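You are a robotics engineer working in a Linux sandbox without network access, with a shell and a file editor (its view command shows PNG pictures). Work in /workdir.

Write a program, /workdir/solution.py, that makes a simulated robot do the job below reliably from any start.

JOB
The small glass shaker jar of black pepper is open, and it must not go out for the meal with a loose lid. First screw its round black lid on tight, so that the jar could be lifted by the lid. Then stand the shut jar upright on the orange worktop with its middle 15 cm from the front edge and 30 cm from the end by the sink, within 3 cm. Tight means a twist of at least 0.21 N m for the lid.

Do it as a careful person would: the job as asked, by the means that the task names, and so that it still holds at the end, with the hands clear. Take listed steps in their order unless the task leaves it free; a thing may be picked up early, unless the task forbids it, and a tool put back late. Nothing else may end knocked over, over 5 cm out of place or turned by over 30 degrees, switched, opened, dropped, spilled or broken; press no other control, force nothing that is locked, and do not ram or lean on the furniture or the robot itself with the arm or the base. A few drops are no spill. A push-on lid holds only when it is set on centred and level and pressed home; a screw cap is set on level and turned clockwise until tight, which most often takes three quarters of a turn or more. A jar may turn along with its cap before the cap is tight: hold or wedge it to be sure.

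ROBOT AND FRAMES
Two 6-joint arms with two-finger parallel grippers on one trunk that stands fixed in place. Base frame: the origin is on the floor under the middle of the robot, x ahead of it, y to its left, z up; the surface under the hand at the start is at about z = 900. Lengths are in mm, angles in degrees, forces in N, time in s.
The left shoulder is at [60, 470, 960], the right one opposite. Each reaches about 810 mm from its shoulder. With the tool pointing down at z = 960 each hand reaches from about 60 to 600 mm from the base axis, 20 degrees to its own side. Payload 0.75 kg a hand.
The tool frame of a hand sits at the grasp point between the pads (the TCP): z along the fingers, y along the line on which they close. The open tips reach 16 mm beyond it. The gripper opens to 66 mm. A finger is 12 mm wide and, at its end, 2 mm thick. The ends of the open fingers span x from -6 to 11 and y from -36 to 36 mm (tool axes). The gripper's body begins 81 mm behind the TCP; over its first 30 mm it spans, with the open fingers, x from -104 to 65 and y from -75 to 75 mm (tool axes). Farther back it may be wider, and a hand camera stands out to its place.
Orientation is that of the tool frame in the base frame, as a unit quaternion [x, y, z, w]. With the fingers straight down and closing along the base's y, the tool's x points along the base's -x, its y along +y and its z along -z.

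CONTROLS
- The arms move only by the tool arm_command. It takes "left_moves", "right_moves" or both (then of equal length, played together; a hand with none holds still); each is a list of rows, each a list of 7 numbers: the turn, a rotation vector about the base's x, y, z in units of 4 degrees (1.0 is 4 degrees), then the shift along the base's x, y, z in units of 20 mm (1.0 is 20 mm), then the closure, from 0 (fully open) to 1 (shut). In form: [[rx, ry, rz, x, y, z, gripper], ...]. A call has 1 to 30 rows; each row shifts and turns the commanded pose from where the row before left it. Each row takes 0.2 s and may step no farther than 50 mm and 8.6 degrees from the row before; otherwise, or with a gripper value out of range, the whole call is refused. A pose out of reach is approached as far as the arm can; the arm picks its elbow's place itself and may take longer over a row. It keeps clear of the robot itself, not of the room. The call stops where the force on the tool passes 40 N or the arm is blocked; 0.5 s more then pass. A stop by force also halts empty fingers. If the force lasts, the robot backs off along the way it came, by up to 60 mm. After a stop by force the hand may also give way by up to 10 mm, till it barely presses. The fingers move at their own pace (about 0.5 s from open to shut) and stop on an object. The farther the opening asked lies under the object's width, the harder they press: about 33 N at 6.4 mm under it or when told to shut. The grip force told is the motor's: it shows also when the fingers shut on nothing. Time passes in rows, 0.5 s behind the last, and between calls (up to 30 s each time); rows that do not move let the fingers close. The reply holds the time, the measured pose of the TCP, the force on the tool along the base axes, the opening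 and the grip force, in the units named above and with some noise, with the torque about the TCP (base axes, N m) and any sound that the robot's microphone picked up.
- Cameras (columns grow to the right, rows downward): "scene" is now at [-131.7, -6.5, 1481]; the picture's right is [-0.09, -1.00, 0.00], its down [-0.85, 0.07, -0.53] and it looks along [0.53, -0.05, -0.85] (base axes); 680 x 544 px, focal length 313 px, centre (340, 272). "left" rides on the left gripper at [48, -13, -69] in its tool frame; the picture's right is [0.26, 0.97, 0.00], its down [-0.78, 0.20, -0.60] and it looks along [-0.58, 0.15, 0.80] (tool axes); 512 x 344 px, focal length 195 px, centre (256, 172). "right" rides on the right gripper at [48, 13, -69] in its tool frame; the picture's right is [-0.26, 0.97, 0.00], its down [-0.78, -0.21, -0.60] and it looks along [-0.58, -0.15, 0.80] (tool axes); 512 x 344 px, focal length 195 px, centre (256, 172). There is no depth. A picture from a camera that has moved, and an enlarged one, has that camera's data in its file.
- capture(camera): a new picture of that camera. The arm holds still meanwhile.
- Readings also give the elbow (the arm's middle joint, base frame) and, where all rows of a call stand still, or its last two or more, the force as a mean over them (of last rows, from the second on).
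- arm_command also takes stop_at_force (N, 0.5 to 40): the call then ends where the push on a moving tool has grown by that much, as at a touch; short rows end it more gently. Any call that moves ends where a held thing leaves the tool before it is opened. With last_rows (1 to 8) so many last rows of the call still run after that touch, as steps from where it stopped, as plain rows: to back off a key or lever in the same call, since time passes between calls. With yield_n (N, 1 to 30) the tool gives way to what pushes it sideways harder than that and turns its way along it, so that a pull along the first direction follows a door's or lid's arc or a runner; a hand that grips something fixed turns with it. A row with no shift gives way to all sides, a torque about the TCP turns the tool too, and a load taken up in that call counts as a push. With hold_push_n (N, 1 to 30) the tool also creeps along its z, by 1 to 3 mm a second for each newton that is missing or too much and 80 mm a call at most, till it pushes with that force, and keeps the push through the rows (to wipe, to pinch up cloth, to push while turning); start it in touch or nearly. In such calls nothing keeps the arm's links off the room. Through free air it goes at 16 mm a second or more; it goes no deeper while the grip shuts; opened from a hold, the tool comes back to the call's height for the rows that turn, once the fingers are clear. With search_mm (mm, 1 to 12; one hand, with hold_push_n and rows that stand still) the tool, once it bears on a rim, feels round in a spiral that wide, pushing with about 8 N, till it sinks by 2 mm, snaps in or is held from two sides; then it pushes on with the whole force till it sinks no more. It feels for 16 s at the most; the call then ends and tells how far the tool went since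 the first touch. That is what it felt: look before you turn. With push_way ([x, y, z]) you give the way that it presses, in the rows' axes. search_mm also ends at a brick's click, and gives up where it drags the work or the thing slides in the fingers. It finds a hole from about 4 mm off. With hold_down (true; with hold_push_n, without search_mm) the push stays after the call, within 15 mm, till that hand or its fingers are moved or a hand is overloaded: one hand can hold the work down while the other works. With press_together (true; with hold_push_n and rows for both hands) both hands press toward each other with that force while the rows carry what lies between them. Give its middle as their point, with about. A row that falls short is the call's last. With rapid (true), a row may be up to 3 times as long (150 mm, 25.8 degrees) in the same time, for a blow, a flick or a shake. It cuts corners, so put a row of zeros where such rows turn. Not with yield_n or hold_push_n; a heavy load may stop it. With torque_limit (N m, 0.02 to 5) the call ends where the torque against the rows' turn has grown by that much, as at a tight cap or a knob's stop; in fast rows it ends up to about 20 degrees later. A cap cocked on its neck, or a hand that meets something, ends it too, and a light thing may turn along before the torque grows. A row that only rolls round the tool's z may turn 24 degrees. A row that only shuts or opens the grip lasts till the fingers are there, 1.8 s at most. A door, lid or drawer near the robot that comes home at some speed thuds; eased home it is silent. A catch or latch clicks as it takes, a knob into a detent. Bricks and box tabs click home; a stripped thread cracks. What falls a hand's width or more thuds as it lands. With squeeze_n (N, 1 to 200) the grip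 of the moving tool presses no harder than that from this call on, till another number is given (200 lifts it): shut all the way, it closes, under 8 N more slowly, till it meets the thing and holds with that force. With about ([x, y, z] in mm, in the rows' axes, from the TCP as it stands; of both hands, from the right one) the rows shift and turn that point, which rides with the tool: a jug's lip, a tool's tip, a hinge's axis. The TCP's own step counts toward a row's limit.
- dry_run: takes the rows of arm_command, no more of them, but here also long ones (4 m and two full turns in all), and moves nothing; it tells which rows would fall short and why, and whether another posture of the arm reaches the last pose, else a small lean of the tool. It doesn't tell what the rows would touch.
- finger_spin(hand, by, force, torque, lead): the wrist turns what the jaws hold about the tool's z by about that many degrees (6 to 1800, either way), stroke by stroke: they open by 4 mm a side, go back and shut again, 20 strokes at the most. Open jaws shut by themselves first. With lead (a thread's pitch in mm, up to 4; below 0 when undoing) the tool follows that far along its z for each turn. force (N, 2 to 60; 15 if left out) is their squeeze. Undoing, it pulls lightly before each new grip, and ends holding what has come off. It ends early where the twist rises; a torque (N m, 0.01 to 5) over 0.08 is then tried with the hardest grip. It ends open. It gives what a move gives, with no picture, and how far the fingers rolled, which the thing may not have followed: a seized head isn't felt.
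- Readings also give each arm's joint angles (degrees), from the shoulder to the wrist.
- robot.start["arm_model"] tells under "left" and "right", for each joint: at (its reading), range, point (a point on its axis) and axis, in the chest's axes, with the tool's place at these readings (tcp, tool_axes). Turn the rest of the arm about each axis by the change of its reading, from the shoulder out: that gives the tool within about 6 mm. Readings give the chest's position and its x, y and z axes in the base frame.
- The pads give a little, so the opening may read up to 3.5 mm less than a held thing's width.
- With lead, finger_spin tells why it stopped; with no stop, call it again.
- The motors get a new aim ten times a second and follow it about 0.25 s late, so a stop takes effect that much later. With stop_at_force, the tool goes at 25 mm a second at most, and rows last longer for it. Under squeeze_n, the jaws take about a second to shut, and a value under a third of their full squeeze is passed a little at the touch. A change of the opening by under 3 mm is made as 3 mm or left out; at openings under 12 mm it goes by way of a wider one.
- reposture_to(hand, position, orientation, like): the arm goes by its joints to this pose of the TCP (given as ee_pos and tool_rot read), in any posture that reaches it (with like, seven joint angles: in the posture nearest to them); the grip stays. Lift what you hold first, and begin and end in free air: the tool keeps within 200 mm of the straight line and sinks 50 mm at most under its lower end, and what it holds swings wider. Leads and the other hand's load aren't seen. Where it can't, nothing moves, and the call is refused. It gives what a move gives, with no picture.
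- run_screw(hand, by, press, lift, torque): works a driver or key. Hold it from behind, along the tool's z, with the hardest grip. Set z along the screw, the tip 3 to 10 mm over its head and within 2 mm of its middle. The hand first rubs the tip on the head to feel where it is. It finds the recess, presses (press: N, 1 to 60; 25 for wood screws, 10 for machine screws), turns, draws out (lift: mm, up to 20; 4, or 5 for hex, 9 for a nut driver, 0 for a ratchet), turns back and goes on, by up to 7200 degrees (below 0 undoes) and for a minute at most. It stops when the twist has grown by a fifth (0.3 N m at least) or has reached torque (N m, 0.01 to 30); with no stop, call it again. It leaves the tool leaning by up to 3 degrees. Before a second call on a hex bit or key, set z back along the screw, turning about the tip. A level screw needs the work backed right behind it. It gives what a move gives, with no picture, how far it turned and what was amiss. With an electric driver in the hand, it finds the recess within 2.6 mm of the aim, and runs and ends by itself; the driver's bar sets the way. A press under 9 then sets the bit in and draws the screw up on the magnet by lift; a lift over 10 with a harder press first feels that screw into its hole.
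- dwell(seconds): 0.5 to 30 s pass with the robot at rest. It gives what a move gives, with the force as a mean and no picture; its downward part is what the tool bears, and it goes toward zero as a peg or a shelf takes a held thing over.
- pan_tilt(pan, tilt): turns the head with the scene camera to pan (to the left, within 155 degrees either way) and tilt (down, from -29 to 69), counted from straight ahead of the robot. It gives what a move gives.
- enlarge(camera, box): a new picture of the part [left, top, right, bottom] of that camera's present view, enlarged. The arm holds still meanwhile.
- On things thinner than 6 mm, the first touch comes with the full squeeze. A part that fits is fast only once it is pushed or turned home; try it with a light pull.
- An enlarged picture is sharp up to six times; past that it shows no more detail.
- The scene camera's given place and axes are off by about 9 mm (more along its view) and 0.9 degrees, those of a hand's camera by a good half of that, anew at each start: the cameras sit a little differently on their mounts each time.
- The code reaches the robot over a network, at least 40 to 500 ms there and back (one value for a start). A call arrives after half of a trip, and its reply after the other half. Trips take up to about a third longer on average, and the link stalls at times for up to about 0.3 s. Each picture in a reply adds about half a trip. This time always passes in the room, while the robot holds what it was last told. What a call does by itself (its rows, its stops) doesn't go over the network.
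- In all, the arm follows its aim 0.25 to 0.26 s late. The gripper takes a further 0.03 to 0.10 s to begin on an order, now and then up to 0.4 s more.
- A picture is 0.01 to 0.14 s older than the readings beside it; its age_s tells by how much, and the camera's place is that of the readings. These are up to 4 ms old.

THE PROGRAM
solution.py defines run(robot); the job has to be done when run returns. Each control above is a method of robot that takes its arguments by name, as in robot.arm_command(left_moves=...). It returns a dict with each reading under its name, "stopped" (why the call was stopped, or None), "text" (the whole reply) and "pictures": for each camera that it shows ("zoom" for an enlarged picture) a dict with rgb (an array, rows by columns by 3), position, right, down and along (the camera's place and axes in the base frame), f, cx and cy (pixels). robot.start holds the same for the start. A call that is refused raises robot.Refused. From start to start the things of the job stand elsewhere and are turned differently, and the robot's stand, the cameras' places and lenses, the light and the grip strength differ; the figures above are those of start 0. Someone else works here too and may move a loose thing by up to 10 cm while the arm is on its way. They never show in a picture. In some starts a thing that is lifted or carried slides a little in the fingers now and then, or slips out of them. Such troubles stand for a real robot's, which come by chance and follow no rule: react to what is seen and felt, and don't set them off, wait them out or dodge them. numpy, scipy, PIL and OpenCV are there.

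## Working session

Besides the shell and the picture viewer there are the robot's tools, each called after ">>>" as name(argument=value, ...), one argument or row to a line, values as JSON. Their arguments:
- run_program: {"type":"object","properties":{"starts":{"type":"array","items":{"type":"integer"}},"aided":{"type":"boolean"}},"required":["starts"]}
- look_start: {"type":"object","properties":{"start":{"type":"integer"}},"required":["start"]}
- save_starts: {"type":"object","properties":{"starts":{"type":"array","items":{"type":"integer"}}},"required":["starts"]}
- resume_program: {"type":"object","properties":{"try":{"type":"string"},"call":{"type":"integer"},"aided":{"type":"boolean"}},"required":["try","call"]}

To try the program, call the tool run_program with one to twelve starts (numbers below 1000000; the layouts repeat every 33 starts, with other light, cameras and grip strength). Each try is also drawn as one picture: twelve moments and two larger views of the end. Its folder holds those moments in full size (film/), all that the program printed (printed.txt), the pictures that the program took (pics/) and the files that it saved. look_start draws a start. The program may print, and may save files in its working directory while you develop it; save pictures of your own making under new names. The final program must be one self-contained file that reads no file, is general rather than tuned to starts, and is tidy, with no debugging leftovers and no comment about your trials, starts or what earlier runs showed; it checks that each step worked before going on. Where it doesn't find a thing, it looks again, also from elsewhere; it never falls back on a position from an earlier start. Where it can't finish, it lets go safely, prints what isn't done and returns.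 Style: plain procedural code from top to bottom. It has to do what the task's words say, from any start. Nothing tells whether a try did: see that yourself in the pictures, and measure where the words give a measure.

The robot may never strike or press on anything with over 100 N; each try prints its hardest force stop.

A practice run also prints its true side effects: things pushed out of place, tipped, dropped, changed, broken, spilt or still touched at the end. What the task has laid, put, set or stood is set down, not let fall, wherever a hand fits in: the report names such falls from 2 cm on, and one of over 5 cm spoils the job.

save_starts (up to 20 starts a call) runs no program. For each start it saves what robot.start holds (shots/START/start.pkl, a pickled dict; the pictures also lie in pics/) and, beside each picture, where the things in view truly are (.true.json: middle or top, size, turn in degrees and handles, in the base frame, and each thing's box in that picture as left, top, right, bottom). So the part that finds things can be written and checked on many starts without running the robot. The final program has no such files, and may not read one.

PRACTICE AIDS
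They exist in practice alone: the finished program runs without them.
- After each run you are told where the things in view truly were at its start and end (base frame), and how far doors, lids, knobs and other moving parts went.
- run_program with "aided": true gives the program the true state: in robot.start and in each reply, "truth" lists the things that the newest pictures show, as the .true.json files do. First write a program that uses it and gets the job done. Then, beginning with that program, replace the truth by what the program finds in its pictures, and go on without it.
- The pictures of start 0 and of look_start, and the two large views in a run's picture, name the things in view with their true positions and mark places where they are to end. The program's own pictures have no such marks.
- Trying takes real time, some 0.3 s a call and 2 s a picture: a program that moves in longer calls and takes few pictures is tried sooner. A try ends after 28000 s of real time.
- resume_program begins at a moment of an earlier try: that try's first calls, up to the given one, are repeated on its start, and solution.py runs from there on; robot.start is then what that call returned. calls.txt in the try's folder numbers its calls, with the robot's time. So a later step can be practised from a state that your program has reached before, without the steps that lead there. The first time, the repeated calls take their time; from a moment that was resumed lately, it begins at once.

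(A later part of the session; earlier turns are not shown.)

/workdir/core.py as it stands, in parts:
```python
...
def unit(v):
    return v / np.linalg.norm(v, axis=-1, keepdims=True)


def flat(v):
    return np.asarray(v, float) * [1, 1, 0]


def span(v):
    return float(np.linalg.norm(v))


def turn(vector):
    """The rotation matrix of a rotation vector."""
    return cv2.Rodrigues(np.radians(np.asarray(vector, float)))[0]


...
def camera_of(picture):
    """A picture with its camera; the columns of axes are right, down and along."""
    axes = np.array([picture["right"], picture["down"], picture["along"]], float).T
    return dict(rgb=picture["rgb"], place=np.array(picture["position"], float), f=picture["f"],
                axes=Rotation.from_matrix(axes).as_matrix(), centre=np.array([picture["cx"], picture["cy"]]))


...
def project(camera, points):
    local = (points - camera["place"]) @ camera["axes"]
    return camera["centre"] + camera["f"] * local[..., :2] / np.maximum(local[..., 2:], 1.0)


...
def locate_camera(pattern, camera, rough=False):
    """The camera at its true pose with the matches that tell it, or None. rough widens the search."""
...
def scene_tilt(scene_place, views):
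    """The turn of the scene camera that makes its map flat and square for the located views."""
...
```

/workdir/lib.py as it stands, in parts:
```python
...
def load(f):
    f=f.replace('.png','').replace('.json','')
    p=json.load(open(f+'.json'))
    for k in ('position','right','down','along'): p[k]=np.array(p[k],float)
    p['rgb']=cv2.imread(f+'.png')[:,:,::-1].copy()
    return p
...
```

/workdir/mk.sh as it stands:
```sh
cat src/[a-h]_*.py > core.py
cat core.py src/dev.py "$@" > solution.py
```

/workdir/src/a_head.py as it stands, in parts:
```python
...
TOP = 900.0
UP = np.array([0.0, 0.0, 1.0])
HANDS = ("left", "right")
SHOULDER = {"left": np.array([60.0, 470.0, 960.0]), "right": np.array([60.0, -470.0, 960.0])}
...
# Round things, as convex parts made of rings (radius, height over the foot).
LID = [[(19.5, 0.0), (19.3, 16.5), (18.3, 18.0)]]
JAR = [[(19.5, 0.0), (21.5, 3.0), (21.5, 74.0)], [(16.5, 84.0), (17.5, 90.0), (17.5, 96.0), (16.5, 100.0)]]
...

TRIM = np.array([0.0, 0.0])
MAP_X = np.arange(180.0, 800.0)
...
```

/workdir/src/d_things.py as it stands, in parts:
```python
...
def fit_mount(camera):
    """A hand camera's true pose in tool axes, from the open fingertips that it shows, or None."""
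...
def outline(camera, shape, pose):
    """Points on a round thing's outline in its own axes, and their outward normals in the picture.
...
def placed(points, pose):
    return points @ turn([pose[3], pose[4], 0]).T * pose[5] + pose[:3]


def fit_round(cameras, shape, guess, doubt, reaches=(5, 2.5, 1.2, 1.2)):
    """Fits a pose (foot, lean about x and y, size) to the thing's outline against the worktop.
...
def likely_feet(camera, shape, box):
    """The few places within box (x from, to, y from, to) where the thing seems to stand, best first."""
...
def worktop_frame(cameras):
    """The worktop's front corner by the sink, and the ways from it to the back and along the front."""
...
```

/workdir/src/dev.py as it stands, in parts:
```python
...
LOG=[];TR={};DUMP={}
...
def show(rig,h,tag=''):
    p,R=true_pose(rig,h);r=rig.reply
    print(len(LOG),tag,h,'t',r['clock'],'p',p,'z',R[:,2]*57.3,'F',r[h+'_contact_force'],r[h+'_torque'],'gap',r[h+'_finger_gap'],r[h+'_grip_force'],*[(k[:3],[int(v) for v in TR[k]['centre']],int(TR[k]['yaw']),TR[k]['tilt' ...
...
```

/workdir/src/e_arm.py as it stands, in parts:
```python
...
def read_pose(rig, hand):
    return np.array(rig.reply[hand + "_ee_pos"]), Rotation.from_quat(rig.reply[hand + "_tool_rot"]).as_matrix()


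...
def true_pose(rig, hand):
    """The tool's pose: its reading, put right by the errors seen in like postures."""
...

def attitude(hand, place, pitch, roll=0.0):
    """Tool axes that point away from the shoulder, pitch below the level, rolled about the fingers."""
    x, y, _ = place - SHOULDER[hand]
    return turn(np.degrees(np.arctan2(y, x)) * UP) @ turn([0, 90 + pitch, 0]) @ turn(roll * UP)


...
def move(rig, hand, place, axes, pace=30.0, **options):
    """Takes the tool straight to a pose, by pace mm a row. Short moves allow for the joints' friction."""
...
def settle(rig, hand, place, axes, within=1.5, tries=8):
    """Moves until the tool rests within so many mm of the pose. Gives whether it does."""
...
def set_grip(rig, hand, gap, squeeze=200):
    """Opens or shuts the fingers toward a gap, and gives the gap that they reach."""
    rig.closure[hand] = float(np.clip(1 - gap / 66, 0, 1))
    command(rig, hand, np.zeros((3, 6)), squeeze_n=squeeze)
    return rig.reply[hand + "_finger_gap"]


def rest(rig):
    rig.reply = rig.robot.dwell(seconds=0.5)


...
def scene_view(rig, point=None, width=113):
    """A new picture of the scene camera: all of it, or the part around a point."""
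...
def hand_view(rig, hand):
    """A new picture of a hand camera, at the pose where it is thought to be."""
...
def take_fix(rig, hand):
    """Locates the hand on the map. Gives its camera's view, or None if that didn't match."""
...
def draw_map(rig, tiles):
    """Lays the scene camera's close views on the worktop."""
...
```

View /workdir/v/a.png

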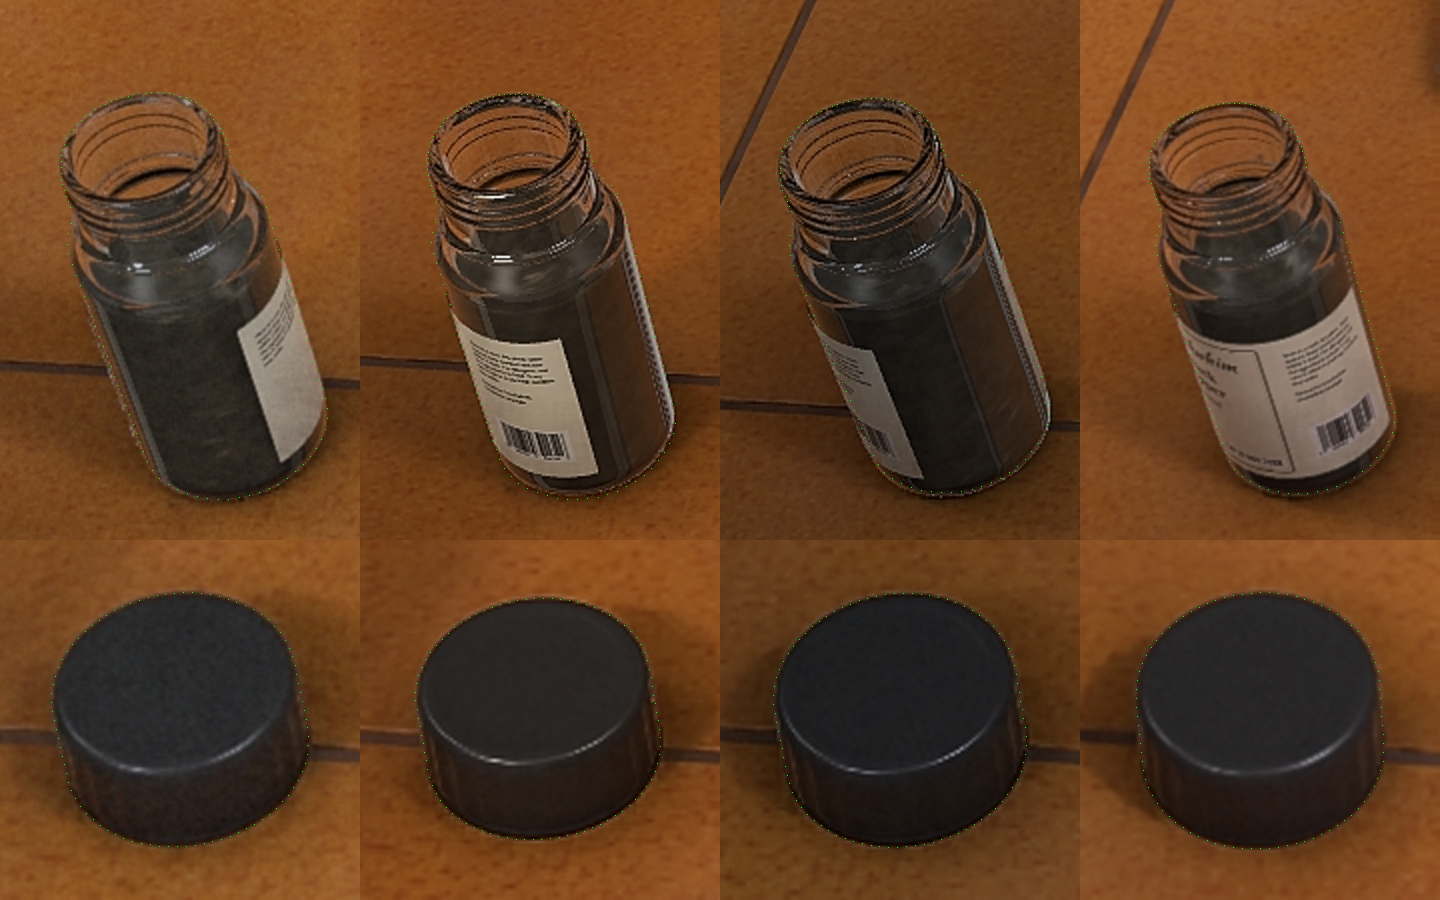

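```bash
cd /workdir; python3 - <<'E'
s=open('src/a_head.py').read()
s=s.replace("TRIM = np.array([0.0, 0.0])","TRIM = np.array([21.0, 14.0])").replace("[(19.5, 0.0), (19.3, 16.5), (18.3, 18.0)]","[(19.25, 0.0), (19.05, 16.3), (18.05, 17.75)]")
open('src/a_head.py','w').write(s)
s=open('src/e_arm.py').read()
s=s.replace('''def attitude(hand, place, pitch, roll=0.0):
    """Tool axes that point away from the shoulder, pitch below the level, rolled about the fingers."""''','''def attitude(hand, place, pitch, roll=0.0, swing=0.0):
    """Tool axes that point away from the shoulder, but for a swing to the left, and pitch below the level."""''').replace("turn(np.degrees(np.arctan2(y, x)) * UP)","turn((np.degrees(np.arctan2(y, x)) + swing) * UP)")
open('src/e_arm.py','w').write(s)
E
cat > e6.py <<'E'
def prep(robot):
    rig=SimpleNamespace(robot=robot,reply=robot.start,mount={},fixes={h:[] for h in HANDS},closure={h:0. for h in HANDS},drive={h:np.zeros(7) for h in HANDS})
    for h in HANDS:
        P=SHOULDER[h]+[250,0,170];move(rig,h,P,attitude(h,P,90),40)
    rig.reply=robot.pan_tilt(pan=4,tilt=46);rest(rig)
    rig.scene=camera_of(robot.capture(camera='scene')['pictures']['scene'])
    co,ways=worktop_frame([rig.scene])
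    tiles=[scene_view(rig,co+np.array(xy)@ways,int(0.43*rig.scene['f'])) for xy in((110,110),(110,380),(110,650),(110,900),(420,150),(420,500),(420,850))]
    draw_map(rig,tiles);views=[]
    for h,P,pitch in(('left',np.array([380,230,1060.]),90),('right',np.array([380,-120,1060.]),75)):
        move(rig,h,P,attitude(h,P,pitch));v=hand_view(rig,h);p,R=read_pose(rig,h)
        rig.mount[h]=fit_mount(dict(v,place=(v['place']-p)@R,axes=R.T@v['axes']))
        views.append(locate_camera(rig.pattern,v,True))
    T=scene_tilt(rig.scene['place'],views)
    rig.scene['axes']=T@rig.scene['axes'];tiles=draw_map(rig,tiles)
    def find(sh,sd):
        f=likely_feet(rig.scene,sh,[co[0],co[0]+300,co[1],co[1]+900])[0]
        t=min(tiles,key=lambda t:span(project(t,f+[0,0,40])-[340,272]))
        return fit_round([t],sh,[*f,0,0,1],[10,10,.01,.01,.01,sd])[0]
    k=find(LID,.03)[5];rig.scene['place'][2]=TOP+(rig.scene['place'][2]-TOP)/k
    tiles=draw_map(rig,tiles);rig.corner,rig.ways=worktop_frame(tiles)
    DUMP['views']=[take_fix(rig,h) for h in HANDS];DUMP['tiles']=tiles
    rig.lid=find(LID,1e-4)[:3];rig.jar=find(JAR,1e-4)[:3];print('scale',k,'lid',rig.lid,'jar',rig.jar)
    return rig
def checkpoint(rig,name):
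    d=dict(vars(rig));d.pop('robot');d['model']=rig.robot.start['arm_model'];pickle.dump(d,open(name+'.pkl','wb'));print('CHECKPOINT',name,len(LOG))
def restore(robot,f):
    d=pickle.load(open(f,'rb'));robot.start['arm_model']=d['model'];rig=SimpleNamespace(**d,robot=robot);return rig
def draw(name,cam,sh,p,k=2):
    pts,_=outline(cam,sh,p);im=cv2.resize(cam['rgb'][:,:,::-1],None,fx=k,fy=k,interpolation=cv2.INTER_CUBIC)
    for u in project(cam,placed(pts,p)):cv2.circle(im,tuple((u*k).astype(int)),1,(0,255,0),-1)
    cv2.imwrite(f'd{len(LOG):03d}_{name}.png',im);DUMP[len(LOG),name]=(cam,p)
def main(robot):
    rig=prep(robot);L=rig.lid;J=rig.jar
    P=np.array([390,-130,1010.]);move(rig,'right',P,attitude('right',P,40,0,25));take_fix(rig,'right')
    h='left';d=J-L;R=turn(np.degrees(np.arctan2(d[1],d[0]))*UP)@turn([0,180,0])
    move(rig,h,L+140*UP,R);take_fix(rig,h);move(rig,h,L+50*UP,R,15);v=take_fix(rig,h)
    p,q=fit_round([v],LID,[*L,0,0,1],[10,10,.01,.01,.01,.03]);print('lid in hand view',p,q);draw('lid',v,LID,p)
    print(settle(rig,h,L+42*UP,R));show(rig,h)
    print(settle(rig,h,L+20*UP,R,1.0));show(rig,h)
    set_grip(rig,h,0,25);show(rig,h,'grip')
    move(rig,h,L+50*UP,R,10);v=take_fix(rig,h);show(rig,h,'lift');t,Rt=true_pose(rig,h)
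    p,q=fit_round([v],LID,[*(t-20*UP),0,0,1],[3,3,3,2,2,1e-4]);print('in hand',(p[:3]-t)@Rt,p[3:],q);draw('held',v,LID,p)
    move(rig,h,L+145*UP,R,15)
    P=np.array([330,380,1060.]);move(rig,h,P,attitude(h,P,90));show(rig,h)
    h='right';G=J+66*UP;R=attitude(h,G,7,0,25);f=unit(flat(R[:,2]))
    move(rig,h,G-90*f+25*UP,R);v=take_fix(rig,h);show(rig,h,v and len(v['points']));print(rig.reply['right_joint angles'])
    print(settle(rig,h,G-50*f,R,2));show(rig,h)
    print(settle(rig,h,G-3*f,R,1.2));show(rig,h);print(rig.reply['right_joint angles'])
    draw('side',hand_view(rig,h),JAR,np.array([*J,0,0,1]))
    set_grip(rig,h,0,10);show(rig,h,'grip');set_grip(rig,h,0,200);show(rig,h,'grip')
    z=scene_view(rig,J+70*UP);pj,q=fit_round([z],JAR,[*J,0,0,1],[5,5,.01,2,2,1e-4]);M=placed(100*UP,pj);print('jar',pj,q,M);draw('jar',z,JAR,pj)
    h='left';R=turn(np.degrees(np.arctan2(J[1],J[0]+120))*UP)@turn([0,180,0])
    move(rig,h,M+55*UP,R);v=take_fix(rig,h);t,Rt=true_pose(rig,h);z=scene_view(rig,J+90*UP);show(rig,h)
    for cams in([v],[z],[v,z]):
        p,q=fit_round(cams,LID,[*(t-20*UP),0,0,1],[3,3,3,2,2,1e-4]);off=(p[:3]-t)@Rt;print('in hand',off,p[3:],q)
    draw('held',v,LID,p);draw('heldz',z,LID,p)
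    print(settle(rig,h,M+6*UP-R@off,R,1.0));show(rig,h);v=take_fix(rig,h);t,Rt=true_pose(rig,h);z=scene_view(rig,J+90*UP)
    p,q=fit_round([v,z],LID,[*(t+Rt@off),0,0,1],[3,3,3,2,2,1e-4]);print('lid-mouth',p[:3]-M,t+Rt@off-M,p[3:],q)
    draw('held',v,LID,p);draw('heldz',z,LID,p);draw('heldr',hand_view(rig,'right'),LID,p)
    rig.M=M;rig.off=off;rig.R=R;rest(rig);checkpoint(rig,'above')
E
sh mk.sh e6.py
```

```text
(no output)
```

>>> run_program(
  starts=[21],
  aided=true,
)

```text
start 21: the program ran to its end; ended at 87 s after 62 calls; force stops 0; side effects: spice jar is still touched; spice jar/cap is still touched; picture: runs/008_start21/film.png
truly, at the start (base frame, mm): spice jar middle [349.0, 158.0, 950.0], turned 63.0 degrees; right end of the worktop top [660.0, 30.0, 900.0], turned -90.0 degrees; lid middle [297.0, 50.0, 909.0], turned -90.0 degrees; top right unit drawer middle [493.0, -50.0, 780.0], slid to 0.0 (shut 0.0, open 475.0); fork middle [620.0, -35.0, 911.0], turned -2.0 degrees; spoon middle [620.0, -85.0, 909.0], turned 3.0 degrees; steel cup middle [609.0, 491.0, 916.0], turned -90.0 degrees; mixing bowl middle [660.0, 120.0, 950.0], turned -90.0 degrees; wooden spoon middle [665.0, 305.0, 908.0], turned 10.0 degrees; olive bowl middle [590.0, 560.0, 920.0], turned -90.0 degrees
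truly, at the end (base frame, mm): spice jar middle [350.0, 159.0, 950.0], turned 62.0 degrees; right end of the worktop top [660.0, 30.0, 900.0], turned -90.0 degrees; lid middle [351.0, 160.0, 1013.0], turned -135.0 degrees; mixing bowl middle [660.0, 120.0, 950.0], turned -90.0 degrees; top right unit drawer middle [493.0, -50.0, 780.0], slid to 0.0 (shut 0.0, open 475.0); fork middle [620.0, -35.0, 911.0], turned -2.0 degrees; wooden spoon middle [665.0, 305.0, 908.0], turned 10.0 degrees; spoon middle [620.0, -85.0, 909.0], turned 3.0 degrees; second right unit drawer middle [493.0, -50.0, 636.0], slid to 0.0 (shut 0.0, open 475.0); steel cup middle [609.0, 491.0, 916.0], turned -90.0 degrees
truly, parts that move: top right unit drawer slides from 0 (shut) to 475 (open) mm: 0 at the start, 0 to 0 on the way, 0 at the end; second right unit drawer slides from 0 (shut) to 475 (open) mm: 0 at the start, 0 to 0 on the way, 0 at the end
15, 0.11, 0.01] gap 37.5 22.5 ('spi', [349, 158, 950], 63, 0) ('lid', [297, 50, 909], -90, 0)
39 lift left t 53.5 p [297.2   54.99 942.43] z [ -0.22   0.73 -57.29] F [-0.4, 1.0, -7.4] [-0.34, -0.11, 0.03] gap 37.5 21.7 ('spi', [349, 158, 950], 63, 0) ('lid', [298, 50, 932], -90, 1)
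in hand [-1.01  0.09 19.97] [ 0.82 -1.6   1.  ] [np.float64(0.7)]
41  left t 59.8 p [ 330.59  383.38 1073.71] z [ -2.94   6.88 -56.81] F [12.8, -4.8, 5.1] [-0.19, -0.19, -0.03] gap 37.5 22.0 ('spi', [349, 158, 950], 63, 0) ('lid', [333, 378, 1063], -173, 7)
44 85 right t 63.3 p [350.94  70.75 994.22] z [ 0.7  56.91 -6.67] F [-10.2, -12.4, 2.0] [-0.37, -0.09, -0.19] gap 66.0 0.1 ('spi', [349, 158, 950], 63, 0) ('lid', [333, 380, 1063], -173, 7)
[49.7, 29.3, 0.0, 96.4, 118.8, 46.5, -136.0]
True
45  right t 65.9 p [347.77 113.24 963.55] z [-0.5  56.88 -6.87] F [-10.0, -15.7, 3.7] [0.19, -0.11, 0.32] gap 66.0 0.0 ('spi', [349, 158, 950], 63, 0) ('lid', [332, 380, 1063], -173, 7)
True
46  right t 67.6 p [349.22 161.1  966.27] z [-0.66 56.83 -7.32] F [-12.3, -19.4, 3.6] [0.24, 0.09, 0.25] gap 66.0 0.1 ('spi', [349, 158, 950], 63, 0) ('lid', [332, 380, 1063], -173, 7)
[56.0, 44.3, 0.0, 74.0, 115.6, 38.9, -128.4]
49 grip right t 72.3 p [348.82 162.4  966.57] z [-0.78 56.83 -7.32] F [-9.2, -15.6, 4.4] [0.0, 0.04, 0.0] gap 41.2 8.8 ('spi', [350, 158, 950], 62, 0) ('lid', [332, 380, 1063], -173, 7)
50 grip right t 73.7 p [348.82 162.6  966.57] z [-0.71 56.85 -7.16] F [-9.4, -15.2, 3.0] [0.15, 0.08, 0.08] gap 40.7 32.1 ('spi', [350, 158, 950], 62, 0) ('lid', [332, 380, 1063], -173, 7)
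jar [346.71 160.35 900.    -2.76   1.33   1.  ] [np.float64(0.5901639344262295)] [349.03 165.17 999.86]
55  left t 78.1 p [ 346.93  164.26 1055.41] z [  4.84  -0.6  -57.09] F [-9.2, 10.1, -6.2] [0.23, 0.29, -0.03] gap 37.5 22.1 ('spi', [350, 159, 950], 62, 0) ('lid', [350, 158, 1044], -136, 5)
in hand [-1.08  0.26 21.21] [-1.38 -5.37  1.  ] [np.float64(0.5555555555555556)]
in hand [-0.19  0.13 19.86] [-0.11 -4.99  1.  ] [np.float64(0.7111111111111111)]
in hand [-0.89  0.22 20.87] [-0.13 -4.31  1.  ] [np.float64(0.5666666666666667), np.float64(0.7111111111111111)]
True
56  left t 80.7 p [ 349.07  164.79 1026.68] z [  0.32   0.36 -57.3 ] F [2.2, -2.3, 6.9] [0.3, 0.19, -0.02] gap 37.5 22.0 ('spi', [350, 159, 950], 62, 0) ('lid', [351, 159, 1015], -135, 0)
lid-mouth [1.06 0.94 5.15] [1.07 0.91 5.18] [ 0.07 -2.39  1.  ] [np.float64(0.5111111111111111), np.float64(0.5222222222222223)]
CHECKPOINT above 62
..........
```

```bash
cd /workdir; ls; ls src runs; cat mk.sh; cat src/a_head.py src/b_geom.py src/c_map.py
```

```text
base.py
core.py
e2.py
e3.py
e4.py
e5.py
e6.py
kin.py
lib.py
mk.sh
mont.py
ov.py
pics
reg.py
runs
shots
solution.py
src
start0
t1.py
t10.py
t11.py
t12.py
t13.py
t2.py
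t3.py
t4.py
t5.py
t6.py
t7.py
t8.py
t9.py
v
runs:
003_start0
004_start2
005_start14
005_start24
006_start26
006_start30
006_start8
007_start10
007_start18
007_start3
007_start7
008_start21

src:
a_head.py
b_geom.py
c_map.py
d_things.py
dev.py
e_arm.py
cat src/[a-h]_*.py > core.py
cat core.py src/dev.py "$@" > solution.py
"""Screws the lid on the pepper jar, then stands the jar at its place on the worktop.

The right hand holds the jar from the side and the left hand turns the lid from above.
The motors' readings are too coarse for a thread, so all is measured in one frame, that of
the scene camera: it maps the worktop's speckle, and each hand finds its true pose by
matching what its own camera sees to that map. Lengths are in mm, angles in degrees.
"""
from types import SimpleNamespace

import cv2
import numpy as np
from scipy.ndimage import map_coordinates
from scipy.optimize import least_squares
from scipy.spatial.transform import Rotation

TOP = 900.0
UP = np.array([0.0, 0.0, 1.0])
HANDS = ("left", "right")
SHOULDER = {"left": np.array([60.0, 470.0, 960.0]), "right": np.array([60.0, -470.0, 960.0])}
WRIST_REACH = 598.0
WRIST_TO_TCP = 200.0
JOINT_PLAY = np.array([0.2, 0.6, 0.0, 0.4, 0.2, 0.25, 0.2])

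# Round things, as convex parts made of rings (radius, height over the foot).
LID = [[(19.25, 0.0), (19.05, 16.3), (18.05, 17.75)]]
JAR = [[(19.5, 0.0), (21.5, 3.0), (21.5, 74.0)], [(16.5, 84.0), (17.5, 90.0), (17.5, 96.0), (16.5, 100.0)]]

# The outline of an open fingertip as the hand camera sees it, in tool axes.
FINGERTIP = np.array([[13.3, 40.9, -4.7], [8.9, 33.0, 15.3], [-0.7, 32.5, 14.2], [-7.5, 34.3, -5.8]])

TRIM = np.array([21.0, 14.0])
MAP_X = np.arange(180.0, 800.0)
MAP_Y = np.arange(-600.0, 700.0)


class Trouble(Exception):
    """A step has not worked."""


# ---------------------------------------------------------------- geometry

def unit(v):
    return v / np.linalg.norm(v, axis=-1, keepdims=True)


def flat(v):
    return np.asarray(v, float) * [1, 1, 0]


def span(v):
    return float(np.linalg.norm(v))


def turn(vector):
    """The rotation matrix of a rotation vector."""
    return cv2.Rodrigues(np.radians(np.asarray(vector, float)))[0]


def turn_between(old, new):
    return Rotation.from_matrix(new @ old.T).as_rotvec(degrees=True)


def camera_of(picture):
    """A picture with its camera; the columns of axes are right, down and along."""
    axes = np.array([picture["right"], picture["down"], picture["along"]], float).T
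    return dict(rgb=picture["rgb"], place=np.array(picture["position"], float), f=picture["f"],
                axes=Rotation.from_matrix(axes).as_matrix(), centre=np.array([picture["cx"], picture["cy"]]))


def nudged(camera, step):
    """The camera shifted by step[:3] and turned by step[3:]."""
    return dict(camera, place=camera["place"] + step[:3], axes=turn(step[3:]) @ camera["axes"])


def project(camera, points):
    local = (points - camera["place"]) @ camera["axes"]
    return camera["centre"] + camera["f"] * local[..., :2] / np.maximum(local[..., 2:], 1.0)


def sample(image, pixels):
    return map_coordinates(image, [pixels[..., 1] - 0.5, pixels[..., 0] - 0.5], order=1, mode="nearest")


def find_edges(image, pixels, normals, reach, least):
    """The strongest rise of the image along each normal, and whether it is a clear one."""
    offsets = np.linspace(-reach, reach, 33)
    lines = pixels[:, None] + offsets[:, None] * normals[:, None]
    rise = sample(image, lines + normals[:, None]) - sample(image, lines - normals[:, None])
    peak = offsets[(rise * (1 - 0.4 * (offsets / reach) ** 2)).argmax(1)]
    near = np.where(abs(offsets - peak[:, None]) < 2.1, rise, 0)
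    weight = np.maximum(near - 0.5 * near.max(1, keepdims=True), 1e-9)
    found = pixels + (weight @ offsets / weight.sum(1))[:, None] * normals
    return found, (near.max(1) > least) & (abs(peak) < reach)


# ---------------------------------------------------------------- the worktop as a map

def orange(rgb):
    """How surely each pixel shows the worktop's colour, from 0 to 1."""
    red, green, blue = np.moveaxis(cv2.GaussianBlur(rgb.astype(np.float32), (0, 0), 0.7) + 4, -1, 0)
    return np.clip(np.minimum((red / blue - 1.7) / 0.6, (red / green - 1.2) / 0.2), 0, 1)


def from_above(camera, image, xs=MAP_X, ys=MAP_Y):
    """The image laid on the worktop, one cell to a millimetre; rows go with x, columns with y."""
    lens = np.array([[camera["f"], 0, camera["centre"][0] - 0.5], [0, camera["f"], camera["centre"][1] - 0.5], [0, 0, 1]])
    warp = lens @ camera["axes"].T @ np.column_stack([[0, 1, 0], [1, 0, 0], [xs[0], ys[0], TOP] - camera["place"]])
    laid = cv2.warpPerspective(image, warp, (len(ys), len(xs)), flags=cv2.INTER_LINEAR | cv2.WARP_INVERSE_MAP)
    depth = warp[2, 0] * np.arange(len(ys)) + warp[2, 1] * np.arange(len(xs))[:, None] + warp[2, 2]
    return laid * (depth > 10)


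def speckle(camera):
    """The worktop's fine pattern from above with even contrast, and where the camera sees it."""
    shade = cv2.GaussianBlur(np.log(camera["rgb"][..., :2].astype(np.float32).sum(-1) + 10), (0, 0), 0.6)
    bare = cv2.erode((orange(camera["rgb"]) > 0.6).astype(np.float32), np.ones((3, 3)))
    seen = (from_above(camera, bare) > 0.999).astype(np.float32)

    def mean(image, width):
        return cv2.GaussianBlur(image * seen, (0, 0), width) / (cv2.GaussianBlur(seen, (0, 0), width) + 1e-6)

    shade = from_above(camera, shade)
    detail = (mean(shade, 0.7) - mean(shade, 4)) * seen
    return detail / np.sqrt(mean(detail ** 2, 4) + 1e-5), seen


def match_patches(pattern, camera, reach, slack):
    """Points of the map and the pixels that show them, as far as they agree on one view."""
    detail, seen = speckle(camera)
    half, rim = 16, 16 + reach
    padded = np.pad(pattern, reach)
    guessed, found = [], []
    for i in range(half, len(MAP_X) - half, 14):
        for j in range(half, len(MAP_Y) - half, 14):
            cells = np.s_[i - half:i + half, j - half:j + half]
            if not seen[i, j] or seen[cells].mean() < 0.7:
                continue
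            window = padded[i - half:i + rim + reach, j - half:j + rim + reach]
            fit = cv2.matchTemplate(window, detail[cells], cv2.TM_CCORR) / (2 * half) ** 2
            a, b = np.unravel_index(fit.argmax(), fit.shape)
            if fit[a, b] < 0.22 or min(a, b) == 0 or max(a, b) == 2 * reach:
                continue
            peak = [0.5 * (p - r) / (p - 2 * q + r - 1e-9) for p, q, r in (fit[a - 1:a + 2, b], fit[a, b - 1:b + 2])]
            guessed.append([MAP_X[i], MAP_Y[j], TOP])
            found.append([MAP_X[i] + a + peak[0] - reach, MAP_Y[j] + b + peak[1] - reach, TOP])
    guessed, found = np.reshape(guessed, (-1, 3)), np.reshape(found, (-1, 3))
    agreed = np.zeros(len(found), bool)
    if len(found) >= 10:
        agreed = cv2.findHomography(guessed[:, :2], found[:, :2], cv2.RANSAC, slack, maxIters=10000)[1].ravel() > 0
    return found[agreed], project(camera, guessed[agreed]), agreed.sum() / max(len(found), 1)


def locate_camera(pattern, camera, rough=False):
    """The camera at its true pose with the matches that tell it, or None. rough widens the search."""
    guesses = [(0, 0)] + [(rise, yaw) for rise in (0, -15, 15) for yaw in (4, -4, 8, -8, 0) if rough and (rise or yaw)]
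    for rise, yaw in guesses:
        step = np.array([0, 0, rise, 0, 0, yaw], float)
        for reach, slack in ((55 if rough else 22, 1.5), (10, 1.2), (3, 0.8)):
            points, pixels, share = match_patches(pattern, nudged(camera, step), reach, slack)
            if len(points) < 12:
                break
            step = least_squares(lambda x: np.append(project(nudged(camera, x), points) - pixels, x * np.repeat([0.01, 0.05], 3)),
                                 step, loss="soft_l1", f_scale=0.3).x
        else:
            if len(points) >= 30 and share > 0.5 and span(step[:3]) < 60 and span(step[3:]) < 14:
                return dict(nudged(camera, step), points=points, pixels=pixels)
    return None


def scene_tilt(scene_place, views):
    """The turn of the scene camera that makes its map flat and square for the located views."""
    def misfit(x):
        errors = [0.05 * x[:2]]
        for view, step in zip(views, x[2:].reshape(-1, 6)):
            rays = (view["points"] - scene_place) @ turn([x[0], x[1], 0]).T
            points = scene_place + rays * (TOP - scene_place[2]) / rays[:, 2:]
            errors.append((project(nudged(view, step), points) - view["pixels"]).ravel())
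        return np.concatenate(errors)

    x = least_squares(misfit, np.zeros(2 + 6 * len(views)), loss="soft_l1", f_scale=0.3, x_scale="jac").x
    return turn([x[0], x[1], 0])
```

```bash
cd /workdir; cat src/d_things.py src/e_arm.py
```

```text
# ---------------------------------------------------------------- finding things in pictures

def fit_mount(camera):
    """A hand camera's true pose in tool axes, from the open fingertips that it shows, or None."""
    points, ahead = [], []
    for side in (-1, 1):
        corners = FINGERTIP * [1, side, 1]
        for a, b, shares in zip(corners, corners[1:], ((0, 0.9, 12), (0.2, 0.8, 6), (0.15, 1, 12))):
            points.append(a + np.linspace(*shares)[:, None] * (b - a))
            ahead.append(points[-1] + 0.01 * side * (b - a))
    points = np.vstack(points)
    normals = unit(project(camera, np.vstack(ahead)) - project(camera, points))[:, ::-1] * [-1, 1]
    red = cv2.GaussianBlur(camera["rgb"][..., 0].astype(np.float32), (0, 0), 0.8)
    shifts = np.mgrid[-18:19:1.5, -12:13:1.5, -21:22:1.5].reshape(3, -1).T
    pixels = project(camera, points - shifts[:, None])
    contrast = sample(np.sqrt(red), pixels + 3 * normals) - sample(np.sqrt(red), pixels - 3 * normals)
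    step = np.append(shifts[np.clip(contrast, -4, 4).mean(1).argmax()], np.zeros(3))
    for reach in (6, 3, 3):
        edges, clear = find_edges(red, project(nudged(camera, step), points), normals, reach, 10)
        fit = least_squares(lambda x: np.append(((project(nudged(camera, x), points) - edges) * normals).sum(1)[clear] / 0.4,
                                                x[3:] / 0.3), step, loss="cauchy")
        step = fit.x
    return nudged(camera, step) if (abs(fit.fun[:-3]) < 2).sum() > 0.7 * len(points) else None


def outline(camera, shape, pose):
    """Points on a round thing's outline in its own axes, and their outward normals in the picture.

    A pose is the foot's place and the lean about x and y."""
    angles = np.radians(np.arange(0, 360, 4))
    circle = np.column_stack([np.cos(angles), np.sin(angles), 0 * angles])
    parts = []
    for rings in shape:
        cloud = np.vstack([radius * circle + height * UP for radius, height in rings])
        pixels = project(camera, placed(cloud, pose)).astype(np.float32)
        hull = cv2.convexHull(pixels, returnPoints=False).ravel()
        hull = np.append(hull, hull[0])
        sides = np.diff(pixels[hull], axis=0).astype(float)
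        way = np.append(0, np.cumsum(np.linalg.norm(sides, axis=1)))
        stations = (np.arange(90) + 0.5) / 90 * way[-1]
        points = np.column_stack([np.interp(stations, way, column) for column in cloud[hull].T])
        parts.append((points, unit(sides[np.searchsorted(way, stations) - 1])[:, ::-1] * [1, -1], pixels[hull]))
    kept = []
    for points, normals, own in parts:
        free = [all(cv2.pointPolygonTest(hull, tuple(pixel), True) < -3 for _, _, hull in parts if hull is not own)
                for pixel in project(camera, placed(points, pose))]
        kept.append((points[free], normals[free]))
    return np.vstack([k[0] for k in kept]), np.vstack([k[1] for k in kept])


def placed(points, pose):
    return points @ turn([pose[3], pose[4], 0]).T * pose[5] + pose[:3]


def fit_round(cameras, shape, guess, doubt, reaches=(5, 2.5, 1.2, 1.2)):
    """Fits a pose (foot, lean about x and y, size) to the thing's outline against the worktop.

    doubt tells how far each figure may leave the guess. Also gives, for each camera, the
    share of the outline that was found."""
    guess, doubt = np.asarray(guess, float), np.asarray(doubt, float)
    warmth = [cv2.GaussianBlur(c["rgb"][..., 0].astype(np.float32) - c["rgb"][..., 2], (0, 0), 0.7) for c in cameras]
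    x = np.zeros(6)
    for reach in reaches:
        pose, sights = guess + x * doubt, []
        for camera, image in zip(cameras, warmth):
            points, normals = outline(camera, shape, pose)
            pixels = project(camera, placed(points, pose))
            grain = max((pose[:3] - camera["place"]) @ camera["axes"][:, 2], 20) / camera["f"]
            least = max(4.0, 0.1 * np.percentile(sample(image, pixels + 3 / grain * normals), 75))
            edges, clear = find_edges(image, pixels, normals, max(reach / grain, 2.5), least)
            sights.append((camera, points[clear], normals[clear] * grain, edges[clear], len(points)))

        def gaps(x):
            return [((project(c, placed(p, guess + x * doubt)) - e) * n).sum(1) for c, p, n, e, _ in sights]

        x = least_squares(lambda x: np.append(np.concatenate(gaps(x)) / (0.25 * reach), x), x, loss="cauchy").x
    return guess + x * doubt, [(abs(gap) < 0.7).sum() / max(sight[4], 1) for gap, sight in zip(gaps(x), sights)]


def likely_feet(camera, shape, box):
    """The few places within box (x from, to, y from, to) where the thing seems to stand, best first."""
    radius, height = shape[0][-1]
    feet = np.mgrid[box[0]:box[1]:3.0, box[2]:box[3]:3.0, TOP:TOP + 1].reshape(3, -1).T
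    worktop = orange(camera["rgb"])
    middle = project(camera, feet + 0.5 * height * UP)
    feet = feet[(sample(worktop, middle) < 0.5) & (middle > 0).all(1) & (middle < worktop.shape[::-1]).all(1)]
    away = unit(flat(feet - camera["place"]))
    across = np.cross(UP, away)
    spots = [(angle, 0) for angle in range(90, 271, 30)]
    if len(shape) == 1:
        spots += [(angle, height) for angle in range(-90, 91, 30)]
    else:
        spots += [(angle, z) for angle in (-90, 90) for z in range(10, 71, 10)]

    def ring(image, r):
        return np.mean([sample(image, project(camera, feet + r * np.cos(np.radians(angle)) * away
                                              + r * np.sin(np.radians(angle)) * across + z * UP)) for angle, z in spots], axis=0)

    light = camera["rgb"][..., 0].astype(np.float32)
    dark = sample(cv2.blur(light, (3, 3)), project(camera, feet + height * UP)) < 0.7 * ring(light, radius + 8)
    score = ring(worktop, radius + 7) - ring(worktop, radius - 6) - 0.5 * ring(worktop, 0) - 0.5 * ~dark
    score += 0.2 * (ring(worktop, radius + 2) - ring(worktop, radius - 2))
    best = []
    while len(best) < 3 and len(feet) and score.max() > 0.45:
        best.append(feet[score.argmax()])
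        score[np.linalg.norm(feet - best[-1], axis=1) < 15] = 0
    return best


def first_border(tiled, across, along):
    """The straight line where the tiles begin along an image's first axis: a point and a way."""
    total = np.cumsum(tiled, axis=0)
    rise = total[30:] - 2 * total[15:-15] + total[:-30]
    first = (rise - 0.2 * total[:-30]).argmax(0)
    points = np.column_stack([across[first + 15] + 0.5, along])[rise[first, np.arange(len(along))] > 6]
    best = []
    for a in points[::10]:
        for slope in np.arange(-0.1, 0.1, 0.005):
            best = max(best, points[abs((points - a) @ [1, slope]) < 2.5], key=len)
    if len(best) < 120:
        raise Trouble("the worktop's edges were not found")
    line = cv2.fitLine(best.astype(np.float32), cv2.DIST_L2, 0, 0.01, 0.01).ravel().astype(float)
    return line[2:], line[:2] * np.sign(line[1])


def worktop_frame(cameras):
    """The worktop's front corner by the sink, and the ways from it to the back and along the front."""
    warmth = np.max([from_above(c, c["rgb"][..., 0].astype(np.float32) - c["rgb"][..., 2]) for c in cameras], axis=0)
    tiled = np.clip((warmth / np.percentile(warmth, 80) - 0.48) / 0.25, 0, 1)
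    front, along = first_border(tiled, MAP_X, MAP_Y)
    end = first_border(tiled.T, MAP_Y, MAP_X)[0][::-1]
    corner = np.append(front + (end - front) @ along * along, TOP)
    ways = np.array([[along[1], -along[0], 0], [along[0], along[1], 0]])
    return corner - TRIM @ ways, ways


# ---------------------------------------------------------------- the arms

def jacobian(rig, hand):
    """How the tool shifts and turns for one degree of each joint, in the present posture."""
    model = rig.robot.start["arm_model"][hand]
    rotation, shift, axes, points = np.eye(3), np.zeros(3), [], []
    for axis, point, start, angle in zip(model["axis"], model["point"], model["at"], rig.reply[hand + "_joint angles"]):
        axes.append(rotation @ axis)
        points.append(rotation @ point + shift)
        rotation = rotation @ turn(np.multiply(axis, angle - start))
        shift = points[-1] - rotation @ point
    levers = rotation @ model["tcp"] + shift - np.array(points)
    return np.vstack([np.radians(np.cross(axes, levers)).T, np.transpose(axes)])


def read_pose(rig, hand):
    return np.array(rig.reply[hand + "_ee_pos"]), Rotation.from_quat(rig.reply[hand + "_tool_rot"]).as_matrix()


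def posture(rig, hand):
    """What the error of the present reading depends on: offsets in the joints and of the whole frame."""
    frame = np.zeros((6, 4))
    frame[:3, :3] = 8 * np.eye(3)
    frame[:, 3] = np.append(np.radians(np.cross(UP, read_pose(rig, hand)[0])), UP)
    return SimpleNamespace(joints=np.array(rig.reply[hand + "_joint angles"]), moves=jacobian(rig, hand), frame=frame)


def likeness(a, b):
    """The covariance of the readings' errors in two postures."""
    fixed = np.array([1.0, 1.0, 0.0, 1.5, 2.0, 2.0, 2.5]) ** 2
    changing = 0.4 ** 2 * np.exp(-span((a.joints - b.joints) * [1, 1, 0, 1, 0.5, 1, 0.3]) / 150)
    return (a.moves * (fixed + changing)) @ b.moves.T + a.frame @ b.frame.T


def true_pose(rig, hand):
    """The tool's pose: its reading, put right by the errors seen in like postures."""
    place, axes = read_pose(rig, hand)
    fixes = rig.fixes[hand]
    if not fixes:
        return place, axes
    now = posture(rig, hand)
    spread = np.block([[likeness(a, b) for b, _ in fixes] for a, _ in fixes])
    noise = np.outer(np.sqrt(np.arange(len(fixes))[::-1]) + 0.3, [0.3, 0.3, 0.3, 0.1, 0.1, 0.1]).ravel()
    weights = np.linalg.solve(spread + np.diag(noise ** 2), np.concatenate([error for _, error in fixes]))
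    error = np.hstack([likeness(now, b) for b, _ in fixes]) @ weights
    return place + error[:3], turn(error[3:]) @ axes


def attitude(hand, place, pitch, roll=0.0, swing=0.0):
    """Tool axes that point away from the shoulder, but for a swing to the left, and pitch below the level."""
    x, y, _ = place - SHOULDER[hand]
    return turn((np.degrees(np.arctan2(y, x)) + swing) * UP) @ turn([0, 90 + pitch, 0]) @ turn(roll * UP)


def stretch(hand, place, axes):
    """The way from the shoulder to the wrist at this pose."""
    return place - WRIST_TO_TCP * axes[:, 2] - SHOULDER[hand]


def command(rig, hand, steps, **options):
    """Plays steps (shift, then turn) at the hand's present closure. Gives why it was stopped, or None."""
    rows = [[*(step[3:] / 4), *(step[:3] / 20), rig.closure[hand]] for step in np.asarray(steps, float)]
    for first in range(0, len(rows), 30):
        before = np.array(rig.reply[hand + "_joint angles"])
        rig.reply = rig.robot.arm_command(**{hand + "_moves": np.array(rows[first:first + 30]).tolist()}, **options)
        went = rig.reply[hand + "_joint angles"] - before
        rig.drive[hand] = np.where(abs(went) > 0.35, np.sign(went), rig.drive[hand])
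        if rig.reply["stopped"]:
            break
    return rig.reply["stopped"]


def move(rig, hand, place, axes, pace=30.0, **options):
    """Takes the tool straight to a pose, by pace mm a row. Short moves allow for the joints' friction."""
    start, start_axes = true_pose(rig, hand)
    way = np.append(place - start, turn_between(start_axes, axes))
    count = int(max(span(way[:3]) / pace, span(way[3:]) / 7.0)) + 1
    path = np.outer(np.arange(count + 1) / count, way)
    for row in path[1:]:
        arm = stretch(hand, start + row[:3], turn(row[3:]) @ start_axes)
        row[:3] -= unit(arm) * max(span(arm) - WRIST_REACH, 0)
    steps = np.diff(path, axis=0)
    if span(way[:3]) < 130 and span(way[3:]) < 20:
        moves = jacobian(rig, hand)
        needed = np.linalg.solve(moves.T @ moves + 0.01 * np.eye(7), moves.T @ way)
        drive = np.where(abs(needed) > 0.08, np.sign(needed), 0.5 * rig.drive[hand])
        steps[0] += moves @ (JOINT_PLAY * (drive - rig.drive[hand]))
        rig.drive[hand] = drive
    return command(rig, hand, steps, **options)


def settle(rig, hand, place, axes, within=1.5, tries=8):
    """Moves until the tool rests within so many mm of the pose. Gives whether it does."""
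    for _ in range(tries):
        if move(rig, hand, place, axes, pace=15.0):
            return False
        now, now_axes = true_pose(rig, hand)
        if span((now - place) * [1, 1, 0.6]) < within and span(turn_between(now_axes, axes)) < 0.3 + 0.3 * within:
            return True
    return False


def set_grip(rig, hand, gap, squeeze=200):
    """Opens or shuts the fingers toward a gap, and gives the gap that they reach."""
    rig.closure[hand] = float(np.clip(1 - gap / 66, 0, 1))
    command(rig, hand, np.zeros((3, 6)), squeeze_n=squeeze)
    return rig.reply[hand + "_finger_gap"]


def rest(rig):
    rig.reply = rig.robot.dwell(seconds=0.5)


# ---------------------------------------------------------------- looking

def scene_view(rig, point=None, width=113):
    """A new picture of the scene camera: all of it, or the part around a point."""
    if point is None:
        camera = camera_of(rig.robot.capture(camera="scene")["pictures"]["scene"])
    else:
        size = np.array([width, round(0.8 * width)])
        corner = np.clip(project(rig.scene, point) - size / 2, 0, rig.scene["rgb"].shape[1::-1] - size).astype(int)
        camera = camera_of(rig.robot.enlarge(camera="scene", box=[*corner.tolist(), *(corner + size).tolist()])["pictures"]["zoom"])
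    return dict(camera, place=rig.scene["place"], axes=rig.scene["axes"])


def hand_view(rig, hand):
    """A new picture of a hand camera, at the pose where it is thought to be."""
    rest(rig)
    camera = camera_of(rig.robot.capture(camera=hand)["pictures"][hand])
    if hand not in rig.mount:
        return camera
    place, axes = true_pose(rig, hand)
    return dict(camera, place=place + axes @ rig.mount[hand]["place"], axes=axes @ rig.mount[hand]["axes"])


def note_fix(rig, hand, view):
    """Keeps the error of the hand's present reading, as its located camera tells it."""
    axes = view["axes"] @ rig.mount[hand]["axes"].T
    place = view["place"] - axes @ rig.mount[hand]["place"]
    read, read_axes = read_pose(rig, hand)
    rig.fixes[hand].append((posture(rig, hand), np.append(place - read, turn_between(read_axes, axes))))


def take_fix(rig, hand):
    """Locates the hand on the map. Gives its camera's view, or None if that didn't match."""
    view = hand_view(rig, hand)
    view = locate_camera(rig.pattern, view) or locate_camera(rig.pattern, view, rough=True)
    if view:
        note_fix(rig, hand, view)
    return view


def draw_map(rig, tiles):
    """Lays the scene camera's close views on the worktop."""
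    tiles = [dict(tile, place=rig.scene["place"], axes=rig.scene["axes"]) for tile in tiles]
    details, seen = zip(*map(speckle, tiles))
    rig.pattern = (sum(details) / np.maximum(sum(seen), 1)).astype(np.float32)
    return tiles
```

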